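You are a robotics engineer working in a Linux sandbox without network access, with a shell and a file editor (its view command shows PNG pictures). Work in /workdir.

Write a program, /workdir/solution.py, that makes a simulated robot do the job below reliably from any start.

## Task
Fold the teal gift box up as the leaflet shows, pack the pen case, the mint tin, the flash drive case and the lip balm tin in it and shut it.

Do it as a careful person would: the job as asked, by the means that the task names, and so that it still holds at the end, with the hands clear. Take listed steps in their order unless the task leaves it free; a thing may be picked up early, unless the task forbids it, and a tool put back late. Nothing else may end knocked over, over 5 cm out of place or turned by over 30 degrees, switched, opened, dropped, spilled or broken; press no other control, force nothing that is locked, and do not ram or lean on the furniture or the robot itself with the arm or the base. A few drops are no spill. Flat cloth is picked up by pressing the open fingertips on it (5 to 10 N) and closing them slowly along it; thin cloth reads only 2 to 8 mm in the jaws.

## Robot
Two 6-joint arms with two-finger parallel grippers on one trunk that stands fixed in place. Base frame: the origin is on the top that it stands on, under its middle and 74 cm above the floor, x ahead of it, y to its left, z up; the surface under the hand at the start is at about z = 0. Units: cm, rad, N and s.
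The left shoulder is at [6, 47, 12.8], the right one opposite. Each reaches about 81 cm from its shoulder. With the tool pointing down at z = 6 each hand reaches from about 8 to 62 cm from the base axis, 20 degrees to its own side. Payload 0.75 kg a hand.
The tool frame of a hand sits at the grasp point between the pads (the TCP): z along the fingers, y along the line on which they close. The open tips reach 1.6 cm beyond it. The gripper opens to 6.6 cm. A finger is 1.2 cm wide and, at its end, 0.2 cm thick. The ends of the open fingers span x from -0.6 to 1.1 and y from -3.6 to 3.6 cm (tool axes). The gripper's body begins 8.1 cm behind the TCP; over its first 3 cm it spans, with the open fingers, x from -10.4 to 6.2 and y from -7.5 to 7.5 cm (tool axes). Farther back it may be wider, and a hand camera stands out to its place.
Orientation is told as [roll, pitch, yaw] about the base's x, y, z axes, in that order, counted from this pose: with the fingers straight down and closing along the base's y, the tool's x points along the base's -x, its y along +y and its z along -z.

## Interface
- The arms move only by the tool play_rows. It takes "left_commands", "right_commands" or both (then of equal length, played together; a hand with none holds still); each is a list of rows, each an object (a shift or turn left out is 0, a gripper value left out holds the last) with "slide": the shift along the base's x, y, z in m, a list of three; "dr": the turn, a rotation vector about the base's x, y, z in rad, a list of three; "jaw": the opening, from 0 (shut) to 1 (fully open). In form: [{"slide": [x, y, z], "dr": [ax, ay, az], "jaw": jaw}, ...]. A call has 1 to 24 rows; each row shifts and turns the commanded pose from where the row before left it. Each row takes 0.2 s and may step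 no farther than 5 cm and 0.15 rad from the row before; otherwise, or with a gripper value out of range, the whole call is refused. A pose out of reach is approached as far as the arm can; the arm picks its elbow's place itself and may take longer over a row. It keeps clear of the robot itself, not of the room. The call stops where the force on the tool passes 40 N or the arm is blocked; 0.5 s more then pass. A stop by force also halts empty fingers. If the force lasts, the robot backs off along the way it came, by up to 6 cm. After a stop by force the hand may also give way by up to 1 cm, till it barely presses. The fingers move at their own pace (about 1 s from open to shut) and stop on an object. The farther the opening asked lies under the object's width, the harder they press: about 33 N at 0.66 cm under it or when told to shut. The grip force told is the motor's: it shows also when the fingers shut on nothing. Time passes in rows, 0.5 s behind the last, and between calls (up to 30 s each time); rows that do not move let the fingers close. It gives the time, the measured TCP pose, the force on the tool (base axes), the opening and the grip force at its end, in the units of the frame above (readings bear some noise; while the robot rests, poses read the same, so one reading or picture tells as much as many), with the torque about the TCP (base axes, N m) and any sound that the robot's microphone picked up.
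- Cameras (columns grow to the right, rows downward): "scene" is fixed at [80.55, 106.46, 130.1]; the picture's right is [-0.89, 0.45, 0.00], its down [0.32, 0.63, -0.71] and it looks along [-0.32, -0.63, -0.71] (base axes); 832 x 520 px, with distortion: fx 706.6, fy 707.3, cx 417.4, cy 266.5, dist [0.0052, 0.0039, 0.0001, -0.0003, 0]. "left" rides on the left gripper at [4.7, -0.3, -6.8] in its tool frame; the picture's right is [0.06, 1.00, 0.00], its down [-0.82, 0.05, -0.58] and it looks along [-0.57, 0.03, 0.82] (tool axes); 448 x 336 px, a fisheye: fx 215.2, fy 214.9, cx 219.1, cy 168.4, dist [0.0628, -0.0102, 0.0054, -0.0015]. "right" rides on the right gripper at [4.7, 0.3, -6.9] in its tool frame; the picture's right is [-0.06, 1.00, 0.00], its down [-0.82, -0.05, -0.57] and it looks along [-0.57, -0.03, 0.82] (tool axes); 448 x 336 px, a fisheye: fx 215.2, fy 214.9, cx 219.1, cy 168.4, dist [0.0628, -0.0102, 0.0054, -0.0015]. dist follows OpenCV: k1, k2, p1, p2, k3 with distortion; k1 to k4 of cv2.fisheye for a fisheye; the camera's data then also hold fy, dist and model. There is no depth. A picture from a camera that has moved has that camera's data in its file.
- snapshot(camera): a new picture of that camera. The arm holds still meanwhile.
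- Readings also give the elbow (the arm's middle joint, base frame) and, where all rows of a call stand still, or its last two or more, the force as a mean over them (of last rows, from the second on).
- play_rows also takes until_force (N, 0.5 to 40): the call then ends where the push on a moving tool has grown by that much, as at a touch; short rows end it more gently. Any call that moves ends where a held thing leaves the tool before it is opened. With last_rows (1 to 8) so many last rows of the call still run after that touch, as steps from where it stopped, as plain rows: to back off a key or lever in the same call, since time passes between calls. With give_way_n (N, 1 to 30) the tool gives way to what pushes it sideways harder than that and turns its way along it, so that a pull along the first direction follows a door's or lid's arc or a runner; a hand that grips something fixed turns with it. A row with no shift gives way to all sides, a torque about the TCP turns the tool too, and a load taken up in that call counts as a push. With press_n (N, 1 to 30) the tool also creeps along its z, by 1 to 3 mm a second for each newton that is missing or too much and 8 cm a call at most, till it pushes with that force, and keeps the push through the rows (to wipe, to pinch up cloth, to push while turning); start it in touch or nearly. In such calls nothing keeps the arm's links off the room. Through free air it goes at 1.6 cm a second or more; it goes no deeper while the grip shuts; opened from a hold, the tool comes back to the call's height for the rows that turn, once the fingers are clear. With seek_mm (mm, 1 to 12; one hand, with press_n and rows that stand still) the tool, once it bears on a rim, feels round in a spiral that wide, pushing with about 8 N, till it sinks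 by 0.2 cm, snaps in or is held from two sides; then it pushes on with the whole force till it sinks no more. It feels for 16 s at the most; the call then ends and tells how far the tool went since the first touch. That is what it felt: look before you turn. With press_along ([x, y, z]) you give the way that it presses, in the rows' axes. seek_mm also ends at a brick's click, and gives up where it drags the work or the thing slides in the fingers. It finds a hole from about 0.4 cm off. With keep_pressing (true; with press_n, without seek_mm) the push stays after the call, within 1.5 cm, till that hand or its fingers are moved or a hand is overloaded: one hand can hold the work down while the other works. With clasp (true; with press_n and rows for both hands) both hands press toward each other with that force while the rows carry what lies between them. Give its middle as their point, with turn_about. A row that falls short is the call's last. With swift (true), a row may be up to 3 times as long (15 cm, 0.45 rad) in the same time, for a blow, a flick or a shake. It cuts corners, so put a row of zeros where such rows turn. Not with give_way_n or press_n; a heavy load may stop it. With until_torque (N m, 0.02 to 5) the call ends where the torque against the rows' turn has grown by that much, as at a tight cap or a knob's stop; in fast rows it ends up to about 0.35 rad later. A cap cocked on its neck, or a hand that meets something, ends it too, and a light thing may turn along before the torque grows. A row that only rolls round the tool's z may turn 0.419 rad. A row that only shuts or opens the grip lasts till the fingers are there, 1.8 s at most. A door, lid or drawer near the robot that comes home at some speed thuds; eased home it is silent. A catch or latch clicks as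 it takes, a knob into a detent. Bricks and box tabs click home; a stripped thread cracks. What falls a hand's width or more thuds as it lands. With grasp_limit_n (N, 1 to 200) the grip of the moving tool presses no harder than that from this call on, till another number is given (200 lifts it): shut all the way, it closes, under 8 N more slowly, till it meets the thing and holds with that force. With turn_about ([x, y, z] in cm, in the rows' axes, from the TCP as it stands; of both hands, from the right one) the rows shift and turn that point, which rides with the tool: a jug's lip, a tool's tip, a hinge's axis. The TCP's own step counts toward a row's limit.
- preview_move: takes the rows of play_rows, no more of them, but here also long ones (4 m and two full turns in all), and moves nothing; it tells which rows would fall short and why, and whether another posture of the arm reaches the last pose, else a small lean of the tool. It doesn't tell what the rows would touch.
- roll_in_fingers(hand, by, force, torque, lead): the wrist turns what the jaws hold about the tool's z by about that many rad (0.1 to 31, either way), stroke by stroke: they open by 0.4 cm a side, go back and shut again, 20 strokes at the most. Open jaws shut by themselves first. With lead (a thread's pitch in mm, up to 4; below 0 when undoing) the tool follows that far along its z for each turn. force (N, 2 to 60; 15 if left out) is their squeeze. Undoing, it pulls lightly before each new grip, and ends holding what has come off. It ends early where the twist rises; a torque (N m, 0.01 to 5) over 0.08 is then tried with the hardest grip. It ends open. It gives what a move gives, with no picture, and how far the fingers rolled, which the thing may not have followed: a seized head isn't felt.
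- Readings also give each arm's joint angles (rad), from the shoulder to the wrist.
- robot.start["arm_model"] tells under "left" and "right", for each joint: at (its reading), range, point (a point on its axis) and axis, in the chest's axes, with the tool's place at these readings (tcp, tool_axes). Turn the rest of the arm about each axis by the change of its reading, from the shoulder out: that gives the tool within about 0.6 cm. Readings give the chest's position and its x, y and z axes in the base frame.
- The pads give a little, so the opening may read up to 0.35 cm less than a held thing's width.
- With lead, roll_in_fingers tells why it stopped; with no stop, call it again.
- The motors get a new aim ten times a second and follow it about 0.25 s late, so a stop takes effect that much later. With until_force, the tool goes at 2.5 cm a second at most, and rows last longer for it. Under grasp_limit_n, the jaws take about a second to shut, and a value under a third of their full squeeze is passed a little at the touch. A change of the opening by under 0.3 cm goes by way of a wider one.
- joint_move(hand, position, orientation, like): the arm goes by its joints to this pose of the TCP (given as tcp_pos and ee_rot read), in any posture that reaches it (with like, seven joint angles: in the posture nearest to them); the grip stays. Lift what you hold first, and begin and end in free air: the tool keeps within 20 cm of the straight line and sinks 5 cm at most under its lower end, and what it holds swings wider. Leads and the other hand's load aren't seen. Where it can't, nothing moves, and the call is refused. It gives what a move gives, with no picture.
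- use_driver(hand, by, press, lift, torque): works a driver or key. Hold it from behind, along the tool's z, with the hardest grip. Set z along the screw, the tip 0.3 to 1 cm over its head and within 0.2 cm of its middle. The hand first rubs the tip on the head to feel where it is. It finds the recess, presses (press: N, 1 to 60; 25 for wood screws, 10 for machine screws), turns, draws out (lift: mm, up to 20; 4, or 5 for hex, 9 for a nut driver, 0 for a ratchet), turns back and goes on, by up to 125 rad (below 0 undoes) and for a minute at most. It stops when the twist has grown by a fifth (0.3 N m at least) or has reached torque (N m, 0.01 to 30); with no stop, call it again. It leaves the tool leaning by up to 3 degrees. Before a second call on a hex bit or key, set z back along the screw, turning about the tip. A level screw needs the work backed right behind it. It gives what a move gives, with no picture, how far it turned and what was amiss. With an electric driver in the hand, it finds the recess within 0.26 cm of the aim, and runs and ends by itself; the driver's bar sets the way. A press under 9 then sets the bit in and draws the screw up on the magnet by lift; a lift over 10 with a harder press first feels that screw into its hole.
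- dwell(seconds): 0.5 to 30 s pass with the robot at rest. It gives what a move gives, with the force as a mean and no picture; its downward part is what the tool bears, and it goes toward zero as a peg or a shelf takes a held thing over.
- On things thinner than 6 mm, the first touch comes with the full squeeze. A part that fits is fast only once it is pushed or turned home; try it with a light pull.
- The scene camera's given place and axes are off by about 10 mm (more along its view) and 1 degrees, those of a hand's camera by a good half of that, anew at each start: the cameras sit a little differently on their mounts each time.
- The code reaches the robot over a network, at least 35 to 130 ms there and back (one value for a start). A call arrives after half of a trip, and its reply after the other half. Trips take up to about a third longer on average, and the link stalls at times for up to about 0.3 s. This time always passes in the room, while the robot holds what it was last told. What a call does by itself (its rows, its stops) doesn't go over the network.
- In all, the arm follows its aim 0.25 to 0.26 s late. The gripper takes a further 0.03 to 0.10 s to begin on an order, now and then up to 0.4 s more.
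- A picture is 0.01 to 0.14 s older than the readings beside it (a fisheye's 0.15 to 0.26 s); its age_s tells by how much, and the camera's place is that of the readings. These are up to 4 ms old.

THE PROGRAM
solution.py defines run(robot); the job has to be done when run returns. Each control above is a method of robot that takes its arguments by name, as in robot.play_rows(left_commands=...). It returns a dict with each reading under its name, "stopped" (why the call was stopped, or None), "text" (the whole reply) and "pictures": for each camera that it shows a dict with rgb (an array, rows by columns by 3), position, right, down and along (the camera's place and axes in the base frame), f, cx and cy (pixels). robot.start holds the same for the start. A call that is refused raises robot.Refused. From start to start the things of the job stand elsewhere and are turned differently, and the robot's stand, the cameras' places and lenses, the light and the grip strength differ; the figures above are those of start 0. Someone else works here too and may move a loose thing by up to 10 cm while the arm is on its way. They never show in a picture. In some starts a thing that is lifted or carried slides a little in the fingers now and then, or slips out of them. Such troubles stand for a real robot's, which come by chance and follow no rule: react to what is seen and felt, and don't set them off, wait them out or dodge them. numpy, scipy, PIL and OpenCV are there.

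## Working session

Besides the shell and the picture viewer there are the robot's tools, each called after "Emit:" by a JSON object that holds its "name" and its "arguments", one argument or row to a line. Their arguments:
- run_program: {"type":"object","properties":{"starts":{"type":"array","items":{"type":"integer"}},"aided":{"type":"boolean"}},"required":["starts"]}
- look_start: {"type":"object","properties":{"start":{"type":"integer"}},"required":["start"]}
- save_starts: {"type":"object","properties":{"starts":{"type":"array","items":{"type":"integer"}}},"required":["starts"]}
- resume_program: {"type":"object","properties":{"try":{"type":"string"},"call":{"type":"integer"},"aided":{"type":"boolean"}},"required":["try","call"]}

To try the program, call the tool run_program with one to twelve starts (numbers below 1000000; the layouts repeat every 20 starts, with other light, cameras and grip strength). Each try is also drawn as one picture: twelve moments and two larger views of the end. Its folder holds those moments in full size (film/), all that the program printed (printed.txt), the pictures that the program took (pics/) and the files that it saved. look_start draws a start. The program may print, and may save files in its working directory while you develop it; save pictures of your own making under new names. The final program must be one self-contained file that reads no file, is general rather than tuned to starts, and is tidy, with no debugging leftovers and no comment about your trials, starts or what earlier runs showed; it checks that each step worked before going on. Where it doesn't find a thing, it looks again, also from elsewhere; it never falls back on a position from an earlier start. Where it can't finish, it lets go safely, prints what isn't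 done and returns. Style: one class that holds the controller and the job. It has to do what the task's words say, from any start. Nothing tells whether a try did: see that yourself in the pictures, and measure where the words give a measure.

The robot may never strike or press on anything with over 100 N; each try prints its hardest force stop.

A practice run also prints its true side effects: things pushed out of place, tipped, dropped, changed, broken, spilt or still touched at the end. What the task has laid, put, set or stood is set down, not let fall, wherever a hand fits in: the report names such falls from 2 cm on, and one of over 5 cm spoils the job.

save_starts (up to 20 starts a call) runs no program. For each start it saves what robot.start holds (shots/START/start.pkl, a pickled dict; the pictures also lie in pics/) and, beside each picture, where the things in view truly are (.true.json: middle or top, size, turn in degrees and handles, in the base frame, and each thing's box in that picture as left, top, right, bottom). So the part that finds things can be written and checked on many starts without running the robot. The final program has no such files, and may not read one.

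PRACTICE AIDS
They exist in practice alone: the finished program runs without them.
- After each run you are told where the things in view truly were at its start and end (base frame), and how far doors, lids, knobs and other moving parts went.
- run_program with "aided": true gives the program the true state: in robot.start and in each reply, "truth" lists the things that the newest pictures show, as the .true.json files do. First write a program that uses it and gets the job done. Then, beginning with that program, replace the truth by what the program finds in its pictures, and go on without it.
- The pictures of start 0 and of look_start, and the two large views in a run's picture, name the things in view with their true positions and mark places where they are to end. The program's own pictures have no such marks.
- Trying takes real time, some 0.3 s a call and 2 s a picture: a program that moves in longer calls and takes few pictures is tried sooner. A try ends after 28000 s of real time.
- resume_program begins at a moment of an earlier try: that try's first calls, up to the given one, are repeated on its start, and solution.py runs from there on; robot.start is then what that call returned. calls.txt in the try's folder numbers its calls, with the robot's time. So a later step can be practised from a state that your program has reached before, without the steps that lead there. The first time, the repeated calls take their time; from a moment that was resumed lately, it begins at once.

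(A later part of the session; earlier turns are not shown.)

```bash
cd /workdir; cat src/a_head.py
```

```text
"""Fold the teal gift box, pack the four items in it and shut it.

Work is planned in the box's frame: u runs toward the front wall, v to its left,
z up, in cm; angles are in degrees unless they are joint angles.
"""
import re
from contextlib import suppress
from types import SimpleNamespace

import cv2
import numpy as np
from scipy.optimize import least_squares
from scipy.spatial.distance import cdist
from scipy.spatial.transform import Rotation

X, Y, Z = np.eye(3)
DOWN = np.diag([-1.0, 1.0, -1.0])  # tool axes at zero roll, pitch and yaw

# Arm: the joints that move, and how they yield to gravity, friction and load.
JOINTS = [0, 1, 3, 4, 5, 6]
STIFFNESS = np.array([150, 300, 300, 40, 70, 20.0])  # N m / rad
FRICTION = np.radians([0.16, 0.42, 0.35, 0.13, 0.22, 0.15])
LOAD_FRICTION = np.radians([0, 0.078, 0, 0, 0, 0])  # per N m of gravity
SAG = np.radians([0, 0.165, 0.085, 0.7, 0.2, 0])  # per N m of gravity
# Unknown errors of an arm: joint offsets, base shift, base tilt, tool tilt, flex.
ARM_SIGMA = np.r_[np.radians([1.2, 1.5, 1.5, 4, 2, 4]), 0.7, 0.7, 0.3,
                  np.radians([0.3, 0.3, 0.35, 0.35, 0.1, 0.15])]
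JAW = 6.6  # the widest opening
TIP = np.array([0.35, 0.0, 1.6])  # between the fingertips, tool axes
# Points on the gripper's body: its bar and the housings of its two cameras.
BODY = np.array([(x, y, z) for z in (-8.1, -11.1) for x, y in (
    [(x, y) for x in (-2, 0, 2) for y in (-7.5, -5, 5, 7.5)]
    + [(x, y) for x in np.linspace(-10.4, 6.2, 8) for y in (-2.4, 0, 2.4)])] + [(6.2, 0, -6.3), (3.5, 0, -5.3)])

# The blank. Panel: parent, point on its hinge, hinge axis, outline when flat.
CARD = 0.3


def mirror(outline):
    return [(u, -v) for u, v in outline][::-1]


def both(half):
    return half + mirror(half)


PANELS = {
    "base": (None, (0, 0), (1, 0), both([(7.15, 9.65), (-7.15, 9.65)])),
    "front": ("base", (7.15, 0), (0, -1), both([(11.85, 9.65), (7.15, 9.65)])),
    "top": ("front", (11.85, 0), (0, -1), both([(12.5, 9.3), (11.85, 9.3)])),
    "inner": ("top", (12.5, 0), (0, -1), both(
        [(16.95, 3.65), (17.25, 3.8), (17.25, 6.9), (16.95, 7.05), (16.95, 9.0), (12.5, 9.25)])),
    "back": ("base", (-7.15, 0), (0, 1), both([(-7.15, 9.65), (-11.9, 9.65)])),
    "lid": ("back", (-11.9, 0), (0, 1), both([(-11.9, 9.25), (-25.2, 9.25)])),
    "flap": ("lid", (-25.2, 0), (0, 1), both([(-25.2, 8.6), (-29.0, 7.5)])),
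}
for _s, _n, _m in ((1, "+", list), (-1, "-", mirror)):
    PANELS["side" + _n] = ("base", (0, 9.65 * _s), (_s, 0), _m(
        [(6.85, 9.65), (6.85, 14.35), (-6.95, 14.35), (-6.95, 9.65)]))
    PANELS["front ear" + _n] = ("side" + _n, (6.85, 0), (0, -1), _m(
        [(12.75, 9.95), (12.75, 13.1), (10.8, 14.15), (6.85, 14.15), (6.85, 9.95)]))
    PANELS["back ear" + _n] = ("side" + _n, (-6.95, 0), (0, 1), _m(
        [(-6.95, 9.95), (-6.95, 14.15), (-10.3, 14.15), (-12.25, 13.3), (-12.25, 9.95)]))
    PANELS["wing" + _n] = ("lid", (0, 9.25 * _s), (_s, 0), _m(
        [(-12.3, 9.25), (-12.8, 10.2), (-14.2, 11.6), (-16.5, 12.9), (-22.9, 12.9), (-24.3, 9.25)]))
NAMES = list(PANELS)
# Angles of the back wall, the lid and its flap at which the lid comes to rest; the last is shut.
LID_RESTS = [dict(back=back, lid=lid, flap=63) for back, lid in ((0, 0), (40, 0), (48, 14), (48, 28), (49, 41), (50, 54))]
LID_RESTS.append(dict(back=88, lid=93, flap=86))
SLOT = [(6.15, 3.55), (6.15, 7.15), (6.7, 7.15), (6.7, 3.55)]

# The gifts: size along the jaws' line, across it and up; colour; place in the box.
GIFTS = {
    "pen case": SimpleNamespace(size=(3.2, 13.0, 2.0), colour="dark", round=False, place=(-4.6, 0.0)),
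    "mint tin": SimpleNamespace(size=(5.6, 3.8, 1.8), colour="red", round=False, place=(1.2, -5.2)),
    "flash drive case": SimpleNamespace(size=(5.4, 4.0, 1.9), colour="yellow", round=False, place=(1.2, -0.3)),
    "lip balm tin": SimpleNamespace(size=(5.0, 5.0, 1.9), colour="yellow", round=True, place=(1.4, 5.2)),
}


class Trouble(Exception):
    """A step could not be done."""


# ---------------------------------------------------------------- geometry

def turn(vector):
    return cv2.Rodrigues(np.array(vector, float))[0]


def about(axis, degrees):
    return turn(axis * np.radians(degrees))


def turn_of(matrix):
    return Rotation.from_matrix(matrix).as_rotvec()


def heading(degrees):
    return about(Z, degrees)[:, 0]


def askew(degrees):
    """The least turn of a line that has a heading."""
    return (degrees + 90) % 180 - 90


def leaning(toward, tilt, spin=0, aside=0):
    """Tool axes with the hand leaning to a heading; at no spin the -y finger is the lower."""
    return about(Z, toward + 90) @ about(X, tilt) @ about(Y, aside) @ about(Z, spin) @ DOWN


def ways(most, spins=(0, 180)):
    """Ways (spin, aside) to turn a hand about its work, each with its cost."""
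    return [(abs(aside) / 40, (spin, aside)) for spin in spins
            for aside in np.linspace(-most, most, 3 if most < 20 else 5)]


def tip_at(tip, R):
    """The tool's pose that has the point between its fingertips at a place."""
    return np.array(tip) - R @ TIP, R


def forward(arm, q):
    """Tool place, axes, Jacobian and gravity torques at joint angles q."""
    R, t, axes, points = np.eye(3), np.zeros(3), np.zeros((6, 3)), np.zeros((6, 3))
    for i in range(6):
        axes[i], points[i] = R @ arm.axes[i], R @ arm.points[i] + t
        R = R @ turn(arm.axes[i] * (q[i] - arm.at[i]))
        t = points[i] - R @ arm.points[i]
    p, R = R @ arm.tcp + t, R @ arm.tool
    J = np.vstack([np.cross(axes, p - points).T, axes.T])
    weight = np.zeros(6)
    for mass, centre, n in ((0.8, points[1:3].mean(0), 2), (0.6, points[[2, 4]].mean(0), 3),
                            (0.3, points[4], 4), (0.9, points[4] + 9 * R[:, 2], 6)):
        d = centre - points[:n]
        weight[:n] += 0.098 * mass * (d[:, 0] * axes[:n, 1] - d[:, 1] * axes[:n, 0])
    return p, R, J, weight


def actual(arm, q, error):
    """Where the tool truly is when the joints read q."""
    flex = np.r_[0, error[13:15], 0, 0, 0] * forward(arm, q)[3]
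    p, R, J, _ = forward(arm, q + error[:6] + flex)
    base, tilt = turn([*error[9:11], 0]), turn([*error[11:13], 0])
    p = base @ (p - arm.points[1]) + arm.points[1] + error[6:9]
    return p + base @ R @ (TIP - tilt @ TIP), base @ R @ tilt, J


def inverse(model, p, R, q):
    """Joint angles near q that bring a model's tool to a pose, and the miss in cm."""
    q = np.array(q, float)
    for _ in range(60):
        at, axes, J = model(q)[:3]
        miss = np.r_[p - at, 20 * turn_of(R @ axes.T)]
        if np.linalg.norm(miss) < 2e-3:
            break
        J = np.vstack([J[:3], 20 * J[3:]])
        step = J.T @ np.linalg.solve(J @ J.T + 0.3 * np.eye(6), miss)
        q += step * min(1, 0.4 / abs(step).max())
    return q, np.linalg.norm(miss)


def panel_frames(angles):
    """Each panel's turn and shift from the flat blank, in the box's frame."""
    frames = {"base": (np.eye(3), np.zeros(3))}
    for name in NAMES[1:]:
        parent, point, axis, _ = PANELS[name]
        R, p = about(np.array([*axis, 0.0]), angles[name]), np.array([*point, CARD / 2])
        above, shift = frames[parent]
        frames[name] = (above @ R, above @ (p - R @ p) + shift)
    return frames


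def within(outline, points):
    a = np.array(outline, float)
    b, x, y = np.roll(a, -1, 0), points[:, :1], points[:, 1:2]
    crossing = (b[:, 0] - a[:, 0]) * (y - a[:, 1]) / (b[:, 1] - a[:, 1] + 1e-12) + a[:, 0]
    return (((a[:, 1] > y) != (b[:, 1] > y)) & (x < crossing)).sum(1) % 2 == 1


def first_panel(frames, eye, points):
    """How far along the rays from the eye through the points card is met (1 is the point)."""
    best = np.full(len(points), np.inf)
    for name, (R, t) in frames.items():
        start, ray = (eye - t) @ R, (points - eye) @ R
        s = (CARD / 2 - start[2]) / (ray[:, 2] + 1e-12)
        hit = (s > 0) & (s < best) & within(PANELS[name][3], start + s[:, None] * ray)
        best[hit] = s[hit]
    return best


def edge_samples():
    """Points along every panel's outline: place, outward way, panel, whether on a cut edge."""
    rows = []
    for index, name in enumerate(NAMES):
        for ring in [PANELS[name][3]] + ([SLOT, mirror(SLOT)] if name == "base" else []):
            for a, b in zip(np.array(ring, float), np.roll(ring, -1, 0)):
                length = np.linalg.norm(b - a)
                count = int(length / 0.4) if length > 0.9 else 0
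                rows += [[*(a + (b - a) * (k + 0.5) / count), CARD / 2,
                          (b - a)[1] / length, (a - b)[0] / length, 0, index] for k in range(count)]
    rows = np.array(rows)
    place, out, panel = rows[:, :3], rows[:, 3:6], rows[:, 6].astype(int)
    joined = sum(within(PANELS[n][3], place + 0.1 * out) & (panel != i) for i, n in enumerate(NAMES))
    return place, out, panel, joined == 0


def edge_places(frames):
    R, shift = (np.array([frames[n][k] for n in NAMES])[EDGE_PANEL] for k in (0, 1))
    return np.einsum("nij,nj->ni", R, EDGE) + shift


def carried_by(name, hinge):
    return name is not None and (name == hinge or carried_by(PANELS[name][0], hinge))


EDGE, EDGE_OUT, EDGE_PANEL, EDGE_CUT = edge_samples()
ROLLED_IN = (EDGE_PANEL == 0) & EDGE_CUT | np.array([name.startswith("front ear") for name in NAMES])[EDGE_PANEL]
BACK_EARS = np.array([name.startswith("back ear") for name in NAMES])[EDGE_PANEL]
CARRIES = np.array([[carried_by(name, hinge) for hinge in NAMES] for name in NAMES])


# ---------------------------------------------------------------- pictures

def camera_axes(camera):
    return np.array([camera["right"], camera["down"], camera["along"]], float)


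def carried(camera, R, shift):
    """The camera after its frame is turned and shifted."""
    right, down, along = camera_axes(camera) @ R.T
    return dict(camera, position=R @ camera["position"] + shift, right=right, down=down, along=along)


def project(camera, points):
    q, k = (points - np.array(camera["position"])) @ camera_axes(camera).T, camera["dist"]
    if camera["model"] == "fisheye":
        r = np.hypot(q[..., 0], q[..., 1]) + 1e-9
        a = np.arctan2(r, q[..., 2])
        scale = a * np.polyval([k[3], k[2], k[1], k[0], 1], np.minimum(a * a, 3)) / r
    else:
        depth = np.maximum(q[..., 2], 1e-3)
        r2 = np.minimum((q[..., 0] ** 2 + q[..., 1] ** 2) / depth ** 2, 2)
        scale = (1 + r2 * (k[0] + r2 * k[1])) / depth
    return q[..., :2] * scale[..., None] * [camera["f"], camera["fy"]] + [camera["cx"], camera["cy"]]


def sample(image, pixels):
    """Image values at any array of pixel places; zero outside the image."""
    flat = np.clip(pixels.reshape(-1, 2), -9, 9999).astype(np.float32)
    padded = np.pad(flat, ((0, 1024 - len(flat) % 1024), (0, 0))).reshape(-1, 1024, 2)
    values = cv2.remap(image, padded, None, cv2.INTER_LINEAR, borderValue=0)
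    return values.reshape(-1, *image.shape[2:])[:len(flat)].reshape(pixels.shape[:-1] + image.shape[2:])


def across(camera, points, along, outward):
    """Pixels of points on edges, and the unit pixel ways across those edges, pointing outward."""
    pixels = project(camera, points)
    way = (project(camera, points + 0.02 * along) - pixels)[:, ::-1] * [1, -1]
    way *= np.sign((way * (project(camera, points + 0.02 * outward) - pixels)).sum(1))[:, None]
    return pixels, way / (np.linalg.norm(way, axis=1)[:, None] + 1e-12)


def colour_maps(rgb):
    """Teal strength, teal purity, and where the view is free of the robot's black parts."""
    image = cv2.GaussianBlur(rgb.astype(np.float32), (0, 0), 0.6)
    strength = image[..., 1:].mean(2) - image[..., 0]
    purity = strength / (image.mean(2) + 25)
    dark = ((image.max(2) < 0.45 * np.percentile(image.max(2), 90)) & (purity < 0.25)).astype(np.uint8)
    solid = cv2.dilate(cv2.morphologyEx(dark, cv2.MORPH_OPEN, np.ones((8, 8))), np.ones((5, 5)))
    return strength, purity, (1 - solid).astype(np.float32)


def finger_edges(opening):
    """Points on the fingers' outlines as the hand's camera sees them, in tool axes."""
    front, back = np.array([0.836, opening / 2 + 0.317, 1.6]), np.array([-0.136, opening / 2, 1.6])
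    lines = ((front, np.array([0.2, 0.417, -1]), np.linspace(0.3, 2.5, 10), [1, 0, 0.3]),
             (back, np.array([-0.37, 0.104, -1]), np.linspace(0.3, 5, 12), [0, -1, 0]),
             (back, 0.972 * X, np.linspace(0.2, 0.8, 5), [0, -1, 0]))
    rows = np.array([np.array([start + t * way, way, out]) * [1, side, 1]
                     for side in (-1, 1) for start, way, ts, out in lines for t in ts])
    return rows[:, 0], rows[:, 1], rows[:, 2]


def mount_from_fingers(camera, opening):
    """The hand camera's true place in tool axes, from where it shows the fingers."""
    def nudged(x):
        R = turn(x[3:])
        return carried(camera, R, camera["position"] - R @ camera["position"] + x[:3])

    value = camera["rgb"].astype(np.float32).max(2)
    points, along, outward = finger_edges(opening)
    soft, way = np.log(cv2.GaussianBlur(value, (0, 0), 1.5) + 20), across(camera, points, along, outward)[1]
    x = np.zeros(6)
    for span, step, gap in ((2.4, 0.2, 4), (0.2, 0.05, 2)):
        line = np.arange(-span, span + 0.01, step)
        shifts = np.stack(np.meshgrid(line, line, line), -1).reshape(-1, 3) + x[:3]
        pixels = project(camera, points - shifts[:, None])
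        contrast = sample(soft, pixels + gap * way) - sample(soft, pixels - gap * way)
        x[:3] = shifts[np.minimum(contrast, 0.8).mean(1).argmax()]
    sharp = cv2.GaussianBlur(value, (0, 0), 0.6)
    for reach in (6, 4, 3):
        pixels, way = across(nudged(x), points, along, outward)
        steps = np.arange(-reach, reach + 0.01, 0.25)
        profile = sample(sharp, pixels[:, None] + way[:, None] * steps[:, None])
        rise = profile[:, 4:] - profile[:, :-4]
        target, seen = (pixels * way).sum(1) + steps[2:-2][rise.argmax(1)], rise.max(1) > 12
        fit = least_squares(
            lambda y: np.r_[55 * y[3:], ((project(nudged(y), points) * way).sum(1) - target)[seen]],
            x, loss="soft_l1", f_scale=0.5)
        x = fit.x
    return nudged(x), np.mean(abs(fit.fun[3:]) < 1) * seen.mean() if seen.any() else 0


def visible_edges(camera, angles):
    """Where teal should end in a picture: points, pixels, ways across, and sample numbers.

    A cut edge that faces the camera shows as a brown strip, with teal on one side or both.
    """
    frames, eye = panel_frames(angles), camera["position"]
    R, middle = np.array([frames[n][0] for n in NAMES])[EDGE_PANEL], edge_places(frames)
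    out, normal, distance = np.einsum("nij,nj->ni", R, EDGE_OUT), R[:, :, 2], np.linalg.norm(middle - eye, axis=1)
    sight, pixels = (middle - eye) / distance[:, None], project(camera, middle)
    facing = (normal * sight).sum(1)
    framed = ((pixels > 6) & (pixels < np.array(camera["rgb"].shape[1::-1]) - 7)).all(1)
    framed &= ~(ROLLED_IN & (angles["front"] + angles["top"] > 130) | BACK_EARS & (angles["back"] > 80))
    strips = np.nonzero(framed & EDGE_CUT & (-(out * sight).sum(1) * CARD * camera["f"] > 1.5 * distance))[0]
    plain = np.setdiff1d(np.nonzero(framed & (abs(facing) > 0.08))[0], strips)
    index = np.r_[plain, strips, strips]
    side = np.repeat([1, 1, -1], [len(plain), len(strips), len(strips)])
    is_strip, face = np.arange(len(index)) >= len(plain), -(side * np.sign(facing[index]))[:, None] * normal[index]
    along, far = np.cross(normal, out)[index], distance[index]
    beyond = np.cross(along, sight[index])
    onward = np.where(is_strip[:, None], -face, out[index])
    beyond *= (np.sign((beyond * onward).sum(1)) / np.linalg.norm(beyond, axis=1))[:, None]
    points = middle[index] + CARD / 2 * np.where(EDGE_CUT[index, None], face, beyond)
    before, at, after = np.split(first_panel(frames, eye, np.vstack(
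        [points - 0.012 * far[:, None] * beyond, points, points + 0.25 * beyond])), 3)
    covered = (cdist(sight[index], sight[strips]) < 0.25 / distance[strips] + 0.008) & (far[:, None] > distance[strips] + 1)
    slot, nearest = (EDGE_PANEL[index] == 0) & EDGE_CUT[index], 1 - 0.5 / far
    keep = (np.isinf(after) | (is_strip | slot) & (after > nearest)) & (at > nearest) & ~covered.any(1)
    keep &= np.isfinite(before)
    return (points[keep], *across(camera, points[keep], along[keep], beyond[keep]), index[keep], frames)


def teal_ends(maps, pixels, way, reach):
    """How far along each way the teal really ends, and whether it was found within reach."""
    steps = np.arange(-reach - 2, reach + 2.01, 0.5)
    line = pixels[:, None] + way[:, None] * steps[:, None]
    strength, purity, free = (sample(m, line) for m in maps)
    drop = strength[:, 3:-5] - strength[:, 5:-3]
    ends = (purity[:, :-8] > 0.25) & (purity[:, 6:-2] < 0.7 * purity[:, :-8]) & (free[:, 8:] > 0.9)
    score = np.where(ends, drop, 0) * np.exp(-0.5 * (steps[4:-4] / reach) ** 2)
    rows, best = np.arange(len(pixels)), score.argmax(1)
    found = (score[rows, best] > 4) & (best > 0) & (best < drop.shape[1] - 1)
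    a, b, c = (drop[rows, np.clip(best + k, 0, drop.shape[1] - 1)] for k in (-1, 0, 1))
    fine = np.clip(0.5 * (a - c) / np.minimum(a - 2 * b + c, -1e-6), -1, 1)
    return steps[4:-4][best] + 0.5 * fine, found


def fit_box(camera, pivot, angles, prior, start=None):
    """Fit the camera's pose (shift, turn about the pivot) and the hinges' angles to a picture.

    Gives the change of those values, their covariance, and for each panel how many of its
    edge points were in view and how many of those matched.
    """
    maps, information = colour_maps(camera["rgb"]), np.linalg.inv(prior)
    x, covariance = np.zeros(len(prior)) if start is None else start, prior
    for reach in (32, 22, 15, 10, 6, 4, 3, 2.5)[0 if start is None else 4:]:
        R = turn(x[3:6])
        view = carried(camera, R, pivot - R @ pivot + x[:3])
        bent = {name: angles[name] + change for name, change in zip(NAMES, x[6:])}
        points, pixels, way, index, frames = visible_edges(view, bent)
        slope = np.stack([((project(view, points + 0.01 * e) - pixels) * way).sum(1) for e in np.eye(3)], 1) * 100
        J = np.hstack([-slope, -np.cross(points - pivot - x[:3], slope), np.zeros((len(points), len(NAMES)))])
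        for k, name in enumerate(NAMES[1:], 1):
            (axes, shift), (_, point, axis, _) = frames[name], PANELS[name]
            swing = np.cross(axes @ [*axis, 0], points - axes @ [*point, CARD / 2] - shift)
            J[:, 6 + k] = np.radians((swing * slope).sum(1)) * CARRIES[EDGE_PANEL[index], k]
        offset, found = teal_ends(maps, pixels, way, reach)
        step, noise = np.zeros(len(x)), max(reach / 3, 1.0)
        for _ in range(4):
            weight = found / (1 + (2 * (offset - J @ step) / noise) ** 2) / noise ** 2
            covariance = np.linalg.inv(J.T @ (J * weight[:, None]) + information)
            step = covariance @ (J.T @ (weight * offset) - information @ x)
        x = x + step
    in_view = (sample(maps[2], pixels + 2 * way) > 0.9) & (sample(maps[2], pixels - 2 * way) > 0.9)
    matched = found & (abs(offset - J @ step) < 1.2)
    counts = [np.bincount(EDGE_PANEL[index][m], minlength=len(NAMES)) for m in (in_view | matched, matched)]
    return x, covariance, counts[0], counts[1]


def search_box(camera, angles, guess, spans):
    """The box's place and heading near a guess that best explain the teal in a picture."""
    _, purity, free = colour_maps(camera["rgb"])
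    evidence = cv2.GaussianBlur(np.where(purity > 0.25, 1, -free).astype(np.float32), (0, 0), 1.5)
    frames = panel_frames(angles)
    card = np.array([frames[NAMES[k]][0] @ p + frames[NAMES[k]][1]
                     for p, k in zip((EDGE - 0.9 * EDGE_OUT)[::7], EDGE_PANEL[::7])])
    around = np.array([frames[NAMES[k]][0] @ p + frames[NAMES[k]][1]
                       for p, k in zip((EDGE + 1.5 * EDGE_OUT)[::4], EDGE_PANEL[::4])])
    eye = (camera["position"] - [*guess[:2], 0]) @ about(Z, guess[2])
    around = around[np.isinf(first_panel(frames, eye, around))]
    points, sign = np.vstack([card, around]), np.r_[np.ones(len(card)), -np.ones(len(around))]
    best = (-np.inf, guess)
    for (span, sweep), step, swing in ((spans, 2, 8), ((2, 8), 0.5, 2)):
        line, (x, y, yaw) = np.arange(-span, span + 0.01, step), best[1]
        places = np.stack(np.meshgrid(x + line, y + line, 0), -1).reshape(-1, 1, 3)
        for h in yaw + np.arange(-sweep, sweep + 0.01, swing):
            score = sample(evidence, project(camera, places + points @ about(Z, h).T)) @ sign / len(sign)
            if score.max() > best[0]:
                best = (score.max(), np.array([*places[score.argmax(), 0, :2], h]))
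    return best


def spot_box(camera, angles, guess, spans):
    """How well the box's edges fit a picture at the likeliest place near a guess, and that place."""
    place = search_box(camera, angles, guess, spans)[1]
    B, prior = about(Z, place[2]), np.diag(np.r_[1, 1, 0.3, 0.01, 0.01, 0.04, np.ones(len(NAMES))] ** 2)
    view = carried(camera, B.T, -np.r_[place[:2], 0] @ B)
    in_view, matched = fit_box(view, np.zeros(3), angles, prior, np.zeros(len(prior)))[2:]
    return 3 * matched.sum() - in_view.sum(), place


def gift_shade(rgb, colour):
    """How strongly each pixel shows a gift's colour; about 1 on the gift, 0 on grey."""
    image = cv2.GaussianBlur(rgb.astype(np.float32), (0, 0), 0.6)
    red, green, blue = image.transpose(2, 0, 1)
    if colour == "dark":
        light = image.max(2) + np.ptp(image, axis=2) + 10
        return np.clip(np.log(np.percentile(image.max(2), 90) / light), 0, 1.4).astype(np.float32)
    shade = (red - green) / (red + 30) if colour == "red" else (np.minimum(red, green) - blue) / (green + 30)
    return np.clip(shade / 0.6, 0, 1)


def gift_outline(gift):
    """Points round a gift's foot, side by side, and the outward way at each."""
    half, spread = np.array([*gift.size[:2], 0]) / 2, np.linspace(-0.8, 0.8, 7)
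    if gift.round:
        outward = np.array([heading(side + 45 * t) for side in range(0, 360, 90) for t in spread])
        return outward * half, outward
    outward = np.repeat([X, Y, -X, -Y], len(spread), 0)
    return (outward + np.cross(Z, outward) * np.tile(spread, 4)[:, None]) * half, outward


def find_gift(camera, gift, around, span, floor, sides=4):
    """The place and heading near a guess where a gift's outline shows best, and how well.

    The score rests on the weakest of so many of its sides; the round tin has a white lid.
    """
    shade, (outline, outward) = gift_shade(camera["rgb"], gift.colour), gift_outline(gift)

    unlike_lid = shade + 0.5 * gift_shade(camera["rgb"], "dark") if gift.round else 1 - shade

    def mean_on_top(image, points):
        return sample(image, project(camera, points + gift.size[2] * Z)).mean(1)

    def rate(places, yaw, gap):
        R = about(Z, yaw)
        edge, out = places + outline @ R.T, outward @ R.T
        edge[..., 2] += gift.size[2] * (((camera["position"] - edge) * out).sum(-1) < 0)
        pixels = [project(camera, edge + k * out) for k in (gap, -gap, -min(gap, 0.2))]
        outer, inner, rim = (sample(shade, p) for p in pixels)
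        framed = ((pixels[0] > 2) & (pixels[0] < np.array(shade.shape[::-1]) - 3)).all(-1)
        contrast = np.sort(((np.maximum(inner, rim) - outer) * framed).reshape(len(places), 4, -1).mean(2))[:, -sides:]
        filled = (0.9 if gift.round else 1.4) - 2 * mean_on_top(unlike_lid, places + 0.55 * outline @ R.T)
        weakest = (2.5 if gift.round else 0.8) * contrast[:, 0] + 0.1 * contrast.mean(1)
        return np.min([weakest, contrast.mean(1), filled], 0)

    pose, scores = np.array([*around[:2], 0.0]), []
    for span, step, sweep, swing, gap in ((span, 0.4, 90, 8, 0.6), (0.6, 0.15, 8, 2, 0.35), (0.2, 0.05, 2, 0.7, 0.2)):
        line = np.arange(-span, span + 0.01, step)
        places = np.stack(np.meshgrid(pose[0] + line, pose[1] + line, floor), -1).reshape(-1, 1, 3)
        if not gift.round:
            inside, beyond = (mean_on_top(shade, places + radius * outward) for radius in (1, 7.5))
            places = places[np.argsort(beyond - np.minimum(inside, 0.7))[:3500]]
        yaws = [0] if gift.round else pose[2] + np.arange(-sweep, sweep + 0.01, swing)
        rated = np.array([rate(places, yaw, gap) for yaw in yaws])
        k, i = np.unravel_index(rated.argmax(), rated.shape)
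        pose, scores = np.array([*places[i, 0, :2], yaws[k]]), scores + [rated.max()]
    return pose, max(scores)
```

```bash
cd /workdir; cat src/b_ctl.py
```

```text
class BoxPacker:
    """Holds the two-arm controller, what is known of the box, and the job."""

    def __init__(self, robot):
        self.robot, self.reading = robot, robot.start
        self.arms = {hand: self.new_arm(hand, k) for k, hand in enumerate(("left", "right"))}
        # One filter holds the box's place and heading, then the errors of both arms.
        self.state = np.zeros(3 + 2 * len(ARM_SIGMA))
        self.covariance = np.diag(np.r_[2, 2, 3, ARM_SIGMA, ARM_SIGMA] ** 2)
        self.angles = dict.fromkeys(NAMES, 0.0)
        self.doubt = dict.fromkeys(NAMES, 0.2)
        self.near, self.far = "right", "left"  # the hands on the box's -v and +v sides
        self.first_place = self.berth = self.held = None
        self.clicks = 0
        for hand in self.arms:
            self.read(hand)
            self.arms[hand].command = self.read_pose(hand)
            self.hold_here(hand)

    # ------------------------------------------------------------ arms

    def new_arm(self, hand, number):
        model, chest = self.reading["arm_model"][hand], np.array([0, 0, 12.8])
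        axes = np.array(model["axis"], float)[JOINTS]
        left, _, right = np.linalg.svd(np.array(model["tool_axes"]).T)
        first = 3 + number * len(ARM_SIGMA)
        return SimpleNamespace(
            at=np.array(model["at"])[JOINTS], axes=axes / np.linalg.norm(axes, axis=1)[:, None],
            points=np.array(model["point"])[JOINTS] + chest, tcp=np.array(model["tcp"]) + chest,
            tool=left @ right, limits=np.array(model["range"])[JOINTS], mount=None,
            errors=slice(first, first + len(ARM_SIGMA)), drift=np.zeros(6), trim=np.zeros(3))

    def call(self, control, **arguments):
        try:
            reply = getattr(self.robot, control)(**arguments)
        except self.robot.Refused as refusal:
            raise Trouble(f"{control} was refused: {refusal}") from None
        self.clicks += reply["text"].count("click")
        if control != "snapshot":
            self.reading = reply
            for hand in self.arms:
                self.read(hand)
        return reply

    def read_pose(self, hand):
        turned = Rotation.from_euler("xyz", self.reading[hand + "_ee_rot"]).as_matrix()
        return np.array(self.reading[hand + "_tcp_pos"], float), turned @ DOWN

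    def read(self, hand):
        arm = self.arms[hand]
        rough = np.array(self.reading[hand + "_joint angles"])[JOINTS]
        arm.q = inverse(lambda q: forward(arm, q), *self.read_pose(hand), rough)[0]
        arm.opening, arm.force = self.reading[hand + "_opening"], np.array(self.reading[hand + "_contact_force"])

    def hold_here(self, hand):
        """Plan on from where the arm has come to rest."""
        arm = self.arms[hand]
        arm.goal, arm.aim, arm.push, arm.trim = arm.q.copy(), arm.q.copy(), np.zeros(3), np.zeros(3)

    def box_frame(self, state=None):
        x, y, yaw = (self.state if state is None else state)[:3]
        return about(Z, yaw), np.array([x, y, 0])

    def tool_pose(self, hand, q=None, state=None):
        """The tool's true place, axes and Jacobian in the box's frame."""
        arm, (B, origin) = self.arms[hand], self.box_frame(state)
        p, R, J = actual(arm, arm.q if q is None else q, (self.state if state is None else state)[arm.errors])
        return (p - origin) @ B, B.T @ R, np.vstack([B.T @ J[:3], B.T @ J[3:]])

    def tip(self, hand, finger=0, q=None):
        """Where a fingertip (-1 or 1), or the point between them, is."""
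        p, R, _ = self.tool_pose(hand, q)
        return p + R @ (TIP + finger * self.arms[hand].opening / 2 * Y)

    def posture(self, hand, p, R):
        """Joint angles for a tool pose, with the wrist unflipped; None if out of reach."""
        arm, (B, origin) = self.arms[hand], self.box_frame()
        wrist = B @ (p - 20 * R[:, 2]) + origin - arm.points[1]
        waist, x_axis, way = np.arctan2(wrist[1], wrist[0]), B @ R[:, 0], arm.axes[0, 2]
        seed = np.array([way * waist, 0.3, 1.6, 0, 1.2, way * (waist - np.arctan2(-x_axis[1], -x_axis[0]))])
        q, miss = inverse(lambda q: self.tool_pose(hand, q), p, R, seed)
        q = (q + np.pi) % (2 * np.pi) - np.pi
        inside = (q > arm.limits[:, 0] + 0.08).all() and (q < arm.limits[:, 1] - 0.08).all()
        return q if miss < 0.05 and inside and q[2] > 0.3 and q[4] > 0.15 else None

    def clearance(self, hand, p, R):
        """How far a gripper's body stays off the table, the card, the pole and the other gripper."""
        body, (B, origin) = p + BODY @ R.T, self.box_frame()
        other, axes, _ = self.tool_pose("left" if hand == "right" else "right")
        around = (body @ B.T + origin)[:, :2]
        return min(body[:, 2].min(), cdist(body, edge_places(panel_frames(self.angles))[::3]).min() - 0.7,
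                   cdist(body, other + BODY @ axes.T).min() - 2,
                   (np.linalg.norm(around, axis=1) - np.where(body[:, 2] < 14, 4, 2.8)).min(),
                   np.linalg.norm(around - self.arms[hand].points[1, :2], axis=1).min() - 9)

    def ease(self, hand, poses):
        """How well an arm gets through tool poses (1 is at ease, under 0 strained), and its joint path."""
        arm, q, worst, path = self.arms[hand], self.posture(hand, *poses[0]), 1.0, []
        for p, R in poses if q is not None else []:
            q, miss = inverse(lambda a: self.tool_pose(hand, a), p, R, q)
            inside = min((q - arm.limits[:, 0]).min(), (arm.limits[:, 1] - q).min())
            worst = min(worst, (inside - 0.08) / 0.3, (q[2] - 0.4) / 0.6, (q[4] - 0.2) / 0.4,
                        (self.clearance(hand, p, R) - 0.7) / 1.5, 2 - 20 * miss)
            path.append(q)
        return (worst if path else -9), path

    def passes(self, hand, path):
        """Whether the robot's own preview lets an arm through a joint path."""
        arm = self.arms[hand]
        path = [*np.linspace(arm.goal, path[0], 5)[1:-1], *path]
        poses = [arm.command] + [forward(arm, q)[:2] for q in path]
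        rows = [{"slide": list((p - p0) / 100), "dr": list(turn_of(R @ R0.T))}
                for (p0, R0), (p, R) in zip(poses, poses[1:])]
        text = self.robot.preview_move(**{hand + "_commands": rows})["text"]
        self.note('preview', text[:200]) if 'every row is in reach' not in text else 0
        return "short by" not in text

    def choose(self, hand, options, poses_of):
        """The option, out of (cost, option) pairs, whose tool poses suit the arm best."""
        rated = []
        for cost, option in options:
            ease, path = self.ease(hand, poses_of(option))
            rated.append((ease - cost, option, path))
        rated.sort(key=lambda r: -r[0])
        for ease, option, path in rated[:8]:
            if ease > -0.8 and self.passes(hand, path):
                self.note('choose', round(ease, 2), option)
                return option
        raise Trouble(f"the {hand} hand cannot reach its work")

    def play(self, plans, trim=True, **options):
        """Play rows of (joint goal, push on the world, jaw), making up for sag and friction."""
        rows, source = {hand: [] for hand in plans}, []
        for k in range(max(map(len, plans.values()))):
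            steps = {}
            for hand, plan in plans.items():
                arm, (q, push, jaw) = self.arms[hand], plan[min(k, len(plan) - 1)]
                _, _, J, weight = forward(arm, q)
                arm.trim = arm.trim * np.exp(-np.linalg.norm(J[:3] @ (q - arm.goal)) / 8)
                aim = q + J[:3].T @ (self.box_frame()[0] @ push) / 100 / STIFFNESS
                moving = abs(aim - arm.aim) > np.radians(0.06)
                arm.drift = np.where(moving, np.sign(aim - arm.aim), arm.drift)
                arm.goal, arm.push, arm.aim = q, push, np.where(moving, aim, arm.aim)
                p, R = forward(arm, aim - SAG * weight + (FRICTION + LOAD_FRICTION * abs(weight)) * arm.drift)[:2]
                steps[hand] = (p + arm.trim - arm.command[0], turn_of(R @ arm.command[1].T), jaw)
                arm.command = (p + arm.trim, R)
            parts = 1 + int(max(max(np.linalg.norm(s[0]) / 4.9, np.linalg.norm(s[1]) / 0.148) for s in steps.values()))
            source += [k] * parts
            for hand, (shift, turned, jaw) in steps.items():
                row = {"slide": list(shift / 100 / parts), "dr": list(turned / parts)}
                rows[hand] += [row if jaw is None else dict(row, jaw=min(1.0, jaw / JAW))] * parts
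        pins = {hand: [(arm.goal, arm.push, None)] for hand, arm in self.arms.items() if arm.push.any()}
        for first in range(0, len(source), 24):
            part = {hand + "_commands": r[first:first + 24] for hand, r in rows.items()}
            reply = self.call("play_rows", **part, **options)
            if self.heed(reply):
                row = re.search(r"row (\d+)", reply["text"])
                k = source[min(first + int(row[1]) - 1, len(source) - 1) if row else first]
                self.note('go on', k, {h: a.force for h, a in self.arms.items()})
                return self.play({**pins, **{h: p[min(k, len(p) - 1):] for h, p in plans.items()}}, trim, **options)
        for hand in plans:
            arm = self.arms[hand]
            if trim and not arm.push.any():
                self.correct(arm)

    def correct(self, arm):
        """Learn from a free arm's miss: a small one is friction, the rest a shifted command."""
        (p, R), (goal, axes) = forward(arm, arm.q)[:2], forward(arm, arm.goal)[:2]
        miss, turned = goal - p, turn_of(R @ axes.T)
        trim = np.clip(arm.trim + 0.8 * miss, -0.25, 0.25)
        turned *= max(0.0, 1 - 0.004 / (np.linalg.norm(turned) + 1e-9))
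        arm.command = (arm.command[0] - (arm.trim + 0.8 * miss - trim), turn(turned) @ arm.command[1])
        arm.trim, arm.aim = trim, arm.q.copy()

    def heed(self, reply):
        """Work the commands out anew after a call that ended early; tells if only a hold was lost."""
        short = [hand for hand in self.arms if hand + " hand out of reach" in reply["text"]]
        for hand in self.arms if reply["stopped"] else short:
            arm = self.arms[hand]
            arm.command = forward(arm, arm.q - 0.7 * SAG * forward(arm, arm.q)[3])[:2]
            self.hold_here(hand)
        if "left the tool" in (reply["stopped"] or ""):
            return True
        if reply["stopped"] or short:
            raise Trouble(f"a move ended early ({reply['stopped'] or 'out of reach'})")
        return False

    def line(self, hand, poses, step=2.5, jaw=None):
        """Rows that go straight through tool poses (place, axes, push)."""
        arm, plan = self.arms[hand], []
        q, (p0, R0, _), push0 = arm.goal, self.tool_pose(hand, arm.goal), arm.push
        for p, R, push in poses:
            turned, push = turn_of(R @ R0.T), np.zeros(3) if push is None else np.array(push, float)
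            count = 1 + int(max(np.linalg.norm(p - p0) / step, np.linalg.norm(turned) / 0.11))
            for t in np.arange(1, count + 1) / count:
                q, miss = inverse(lambda a: self.tool_pose(hand, a), p0 + t * (p - p0), turn(t * turned) @ R0, q)
                if miss > 0.5:
                    raise Trouble(f"the {hand} hand cannot reach its place")
                plan.append((q, push0 + t * (push - push0), jaw))
            p0, R0, push0 = p, R, push
        return plan

    def trace(self, hand, tips, R=None, finger=0, push=None, step=2.5, jaw=None, trim=True):
        """Lead a fingertip (-1 or 1), or the point between them, through places."""
        tips, arm = np.atleast_2d(tips), self.arms[hand]
        R = self.tool_pose(hand, arm.goal)[1] if R is None else R
        offset = R @ (TIP + finger * (arm.opening if jaw is None else min(jaw, JAW)) / 2 * Y)
        pushes = push if np.ndim(push) == 2 else [push] * len(tips)
        self.play({hand: self.line(hand, [(t - offset, R, f) for t, f in zip(tips, pushes)], step, jaw)}, trim)

    def grip(self, hand, opening, force=200):
        """Move the jaws to an opening, with a limit to their squeeze."""
        self.heed(self.call("play_rows", **{hand + "_commands": [{"jaw": min(1.0, opening / JAW)}]}, grasp_limit_n=force))

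    def feel(self, hand, at, R, finger, heights):
        """Lower a fingertip through heights till it bears on something; gives the height reached."""
        arm = self.arms[hand]
        for z in heights:
            before = self.tip(hand, finger)[2]
            self.trace(hand, (*at, z), R, finger, trim=False)
            now = self.tip(hand, finger)[2]
            if arm.force[2] > 11 or before - now < 0.05 and now - z > (0.1 if arm.force[2] > 4 else 0.7):
                return now
        raise Trouble(f"the {hand} hand felt no surface")

    def touch(self, hand, at, R, finger, height):
        """Set a fingertip down gently on a surface of known height; what is felt corrects the arm."""
        arm = self.arms[hand]
        self.trace(hand, [(*at, height + 0.9), (*at, height + 0.3)], R, finger, step=0.6, trim=False)
        felt, state = self.feel(hand, at, R, finger, height + np.arange(0.15, -1, -0.13)), self.state
        if felt > height + 0.55:
            raise Trouble(f"the {hand} hand met something on its way down")
        slope = np.zeros(len(state))
        for k in range(len(state))[arm.errors]:
            self.state = state + 1e-5 * np.eye(len(state))[k]
            slope[k] = (self.tip(hand, finger)[2] - felt) / 1e-5
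        self.covariance[arm.errors.start + 8, arm.errors.start + 8] += 0.08 ** 2
        gain = self.covariance @ slope / (slope @ self.covariance @ slope + 0.03 ** 2)
        self.state = state + gain * (height - felt)
        self.covariance -= np.outer(gain, slope @ self.covariance)
        self.note('touch', hand, round(felt - height, 2), arm.force)
        self.hold_here(hand)

    def rise(self, hand, height):
        """Rows that take the fingertips up to a height: straight, unless that is out of reach."""
        p, R, _ = self.tool_pose(hand, self.arms[hand].goal)
        up = max(0.0, height - (p + R @ TIP)[2])
        way = Z + (0.6 * self.homeward(hand) if self.posture(hand, p + up * Z, R) is None else 0)
        return self.line(hand, [(p + up * way, R, None)], 3.5)

    def homeward(self, hand, start=None):
        """The level way from a hand, or from a place, to the hand's shoulder."""
        B, origin = self.box_frame()
        way = ((self.arms[hand].points[1] - origin) @ B - (self.tip(hand) if start is None else start)) * [1, 1, 0]
        return way / np.linalg.norm(way)

    def flight(self, hand, tip, R, jaw=None, height=11):
        """Rows that rise, cross by the joints and come down with the fingertips' middle at a place."""
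        p = np.array(tip, float) - R @ TIP
        over = self.posture(hand, p + max(0.0, height - tip[2]) * Z, R)
        if over is None:
            raise Trouble(f"the {hand} hand cannot reach its place")
        plan = self.rise(hand, height)
        start = plan[-1][0]
        ends = np.array([self.tip(hand, q=start), self.tip(hand, q=over)])
        count = 1 + int(max(np.linalg.norm(ends[1] - ends[0]) / 3.5, abs(over - start).max() / 0.12))
        for t in np.arange(1, count + 1) / count:
            q = start + t * (over - start)
            at, axes, _ = self.tool_pose(hand, q)
            level = at + (np.interp(t, (0, 1), ends[:, 2]) - (at + axes @ TIP)[2]) * Z
            plan.append((inverse(lambda a: self.tool_pose(hand, a), level, axes, q)[0], np.zeros(3), jaw))
        drop = max(0.0, height - tip[2])
        for left in drop * np.linspace(1, 0, 1 + int(np.ceil(drop / 1.3)))[1:] ** 1.5:
            over = inverse(lambda q: self.tool_pose(hand, q), p + left * Z, R, over)[0]
            plan.append((over, np.zeros(3), jaw))
        return plan

    def fly(self, hand, tip, R, jaw=None, height=11):
        self.play({hand: self.flight(hand, tip, R, jaw, height)})

    def outlook(self, hand, tip, R):
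        """Rows that bring a hand to a place to look from, or as near to it as the arm reaches."""
        places, height = [tip + back * self.homeward(hand, tip) for back in range(0, 20, 3)], max(8, tip[2])
        reached = (at for at in places if self.posture(hand, *tip_at((*at[:2], height), R)) is not None)
        return self.flight(hand, next(reached, places[-1]), R, JAW, height)

    def wait(self, seconds):
        self.call("dwell", seconds=seconds)

    def park(self, hand):
        """Swing a hand out to its own side by the joints; this also makes its command known."""
        arm = self.arms[hand]
        self.play({hand: self.rise(hand, 16)})
        place = np.array([30, np.sign(arm.points[1, 1]) * 44, 24])
        reply = self.call("joint_move", hand=hand, position=place.tolist(), orientation=[0, 0, 0],
                          like=[0, -0.2, 0, 1.6, 0, 1.7, 0])
        arm.command = (place, DOWN)
        self.hold_here(hand)
        self.heed(reply)

    # ------------------------------------------------------------ looking

    def picture(self, hand):
        """A hand camera's picture, with the camera's true place in the box's frame."""
        self.wait(0.5)
        arm, camera = self.arms[hand], self.call("snapshot", camera=hand)["pictures"][hand]
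        if arm.mount is None or arm.mount[1] < 0.8 and arm.opening > 6:
            p, R = self.read_pose(hand)
            mount = mount_from_fingers(carried(camera, R.T, -p @ R), arm.opening)
            if arm.mount is None or mount[1] > arm.mount[1]:
                arm.mount = mount
        return self.view(hand, camera["rgb"])

    def without_pole(self, camera):
        """The picture with the foot of the robot's pole, which may hide card, painted black like its other parts."""
        (B, origin), rgb = self.box_frame(), camera["rgb"].copy()
        foot = np.array([4.4 * heading(a) + z * Z for a in range(0, 360, 20) for z in (0, 5)])
        cv2.fillConvexPoly(rgb, cv2.convexHull(project(camera, (foot - origin) @ B).astype(np.int32)), 0)
        return dict(camera, rgb=rgb)

    def view(self, hand, rgb):
        p, R, _ = self.tool_pose(hand)
        return carried(dict(self.arms[hand].mount[0], rgb=rgb), R, p)

    def loosen(self, shift, yaw):
        """Allow for the box having moved."""
        self.covariance[:3, :3] += np.diag([shift, shift, yaw]) ** 2

    def expect(self, name, angle, doubt):
        self.angles[name], self.doubt[name] = angle, doubt

    def match(self, hand, camera, angles, doubt, thorough=False):
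        """Fit the box to a hand's picture; gives the filter's next values and the match's tally."""
        pivot, (_, R, _) = self.tip(hand), self.tool_pose(hand)
        H = np.zeros((6, len(self.state)))
        for k in [0, 1, 2, *range(len(self.state))[self.arms[hand].errors]]:
            p, turned, _ = self.tool_pose(hand, state=self.state + 1e-5 * np.eye(len(self.state))[k])
            H[:, k] = np.r_[p + turned @ TIP - pivot, turn_of(turned @ R.T)] / 1e-5
        covariance = self.covariance.copy()
        shifts = self.arms[hand].errors.start + np.arange(6, 9)
        covariance[shifts, shifts] += 0.07 ** 2
        spread = H @ covariance @ H.T + np.diag([0.04] * 3 + [0.005] * 3) ** 2
        prior = np.diag(np.r_[np.zeros(6), [doubt[n] for n in NAMES]] ** 2)
        prior[:6, :6] = spread
        x, _, in_view, matched = first = fit_box(camera, pivot, angles, prior)
        nudges = (X, -X, Y, -Y) if thorough and matched.sum() < 0.9 * in_view.sum() else ()
        starts = [np.r_[x[:3] + 0.4 * way, x[3:6], 0 * x[6:]] for way in nudges]
        fits = [first] + [fit_box(camera, pivot, angles, prior, start) for start in starts]
        x, after, in_view, matched = max(fits, key=lambda fit: 3 * fit[3].sum() - fit[2].sum())
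        gain = covariance @ H.T @ np.linalg.inv(spread)
        return SimpleNamespace(
            state=self.state + gain @ x[:6], covariance=covariance - gain @ (spread - after[:6, :6]) @ gain.T,
            angles={n: angles[n] + c for n, c in zip(NAMES, x[6:])},
            doubt={n: min(doubt[n], max(1.5, 2 * s)) for n, s in zip(NAMES, np.sqrt(np.diag(after))[6:])},
            astray={n for n, v, m in zip(NAMES, in_view @ CARRIES, matched @ CARRIES) if v >= 6 and m < 0.55 * v},
            score=3 * matched.sum() - in_view.sum(), share=matched.sum() / max(in_view.sum(), 32))

    def best_match(self, hand, camera, check):
        """The match, with other angles tried for panels to check or not seen where expected."""
        found = self.match(hand, camera, self.angles, self.doubt, thorough=True)
        for name in NAMES:
            if name in check or self.doubt[name] > 2 and name in found.astray:
                tries = [self.match(hand, camera, {**found.angles, name: a}, {**self.doubt, name: 8})
                         for a in range(-39 if "ear" in name else 5, 100, 22)
                         if name in check or abs(a - self.angles[name]) < 5 * self.doubt[name]]
                other = max((t for t in tries if name not in t.astray and t.doubt[name] < 6),
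                            key=lambda t: t.score, default=found)
                if other.score > found.score + (3 if name in check else 10):
                    found = other
        return found

    def look(self, hand, *check, slip=0.25):
        """Update the box's place, its hinges and the arm's errors from a hand's picture."""
        plain, before = self.picture(hand), self.state
        camera = self.without_pole(plain)
        self.loosen(slip, 3 * slip)
        found = self.best_match(hand, camera, check)
        if found.share < 0.62:
            x, y, yaw = search_box(camera, self.angles, np.zeros(3), (12, 40))[1]
            B, self.state = self.box_frame()[0], before.copy()
            self.state[:3] += B @ [x, y, 0] + yaw * Z
            self.loosen(1.0, 3.0)
            moved = self.best_match(hand, carried(camera, about(Z, -yaw), about(Z, -yaw) @ [-x, -y, 0]), check)
            found = moved if moved.share > found.share + 0.05 else found
        if found.share < 0.5:
            self.state = before
            raise Trouble(f"the {hand} hand's camera does not show the box as expected")
        self.state, self.covariance = found.state, found.covariance
        for name in set(NAMES) - found.astray:
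            self.expect(name, found.angles[name], found.doubt[name])
        return self.view(hand, plain["rgb"])
```

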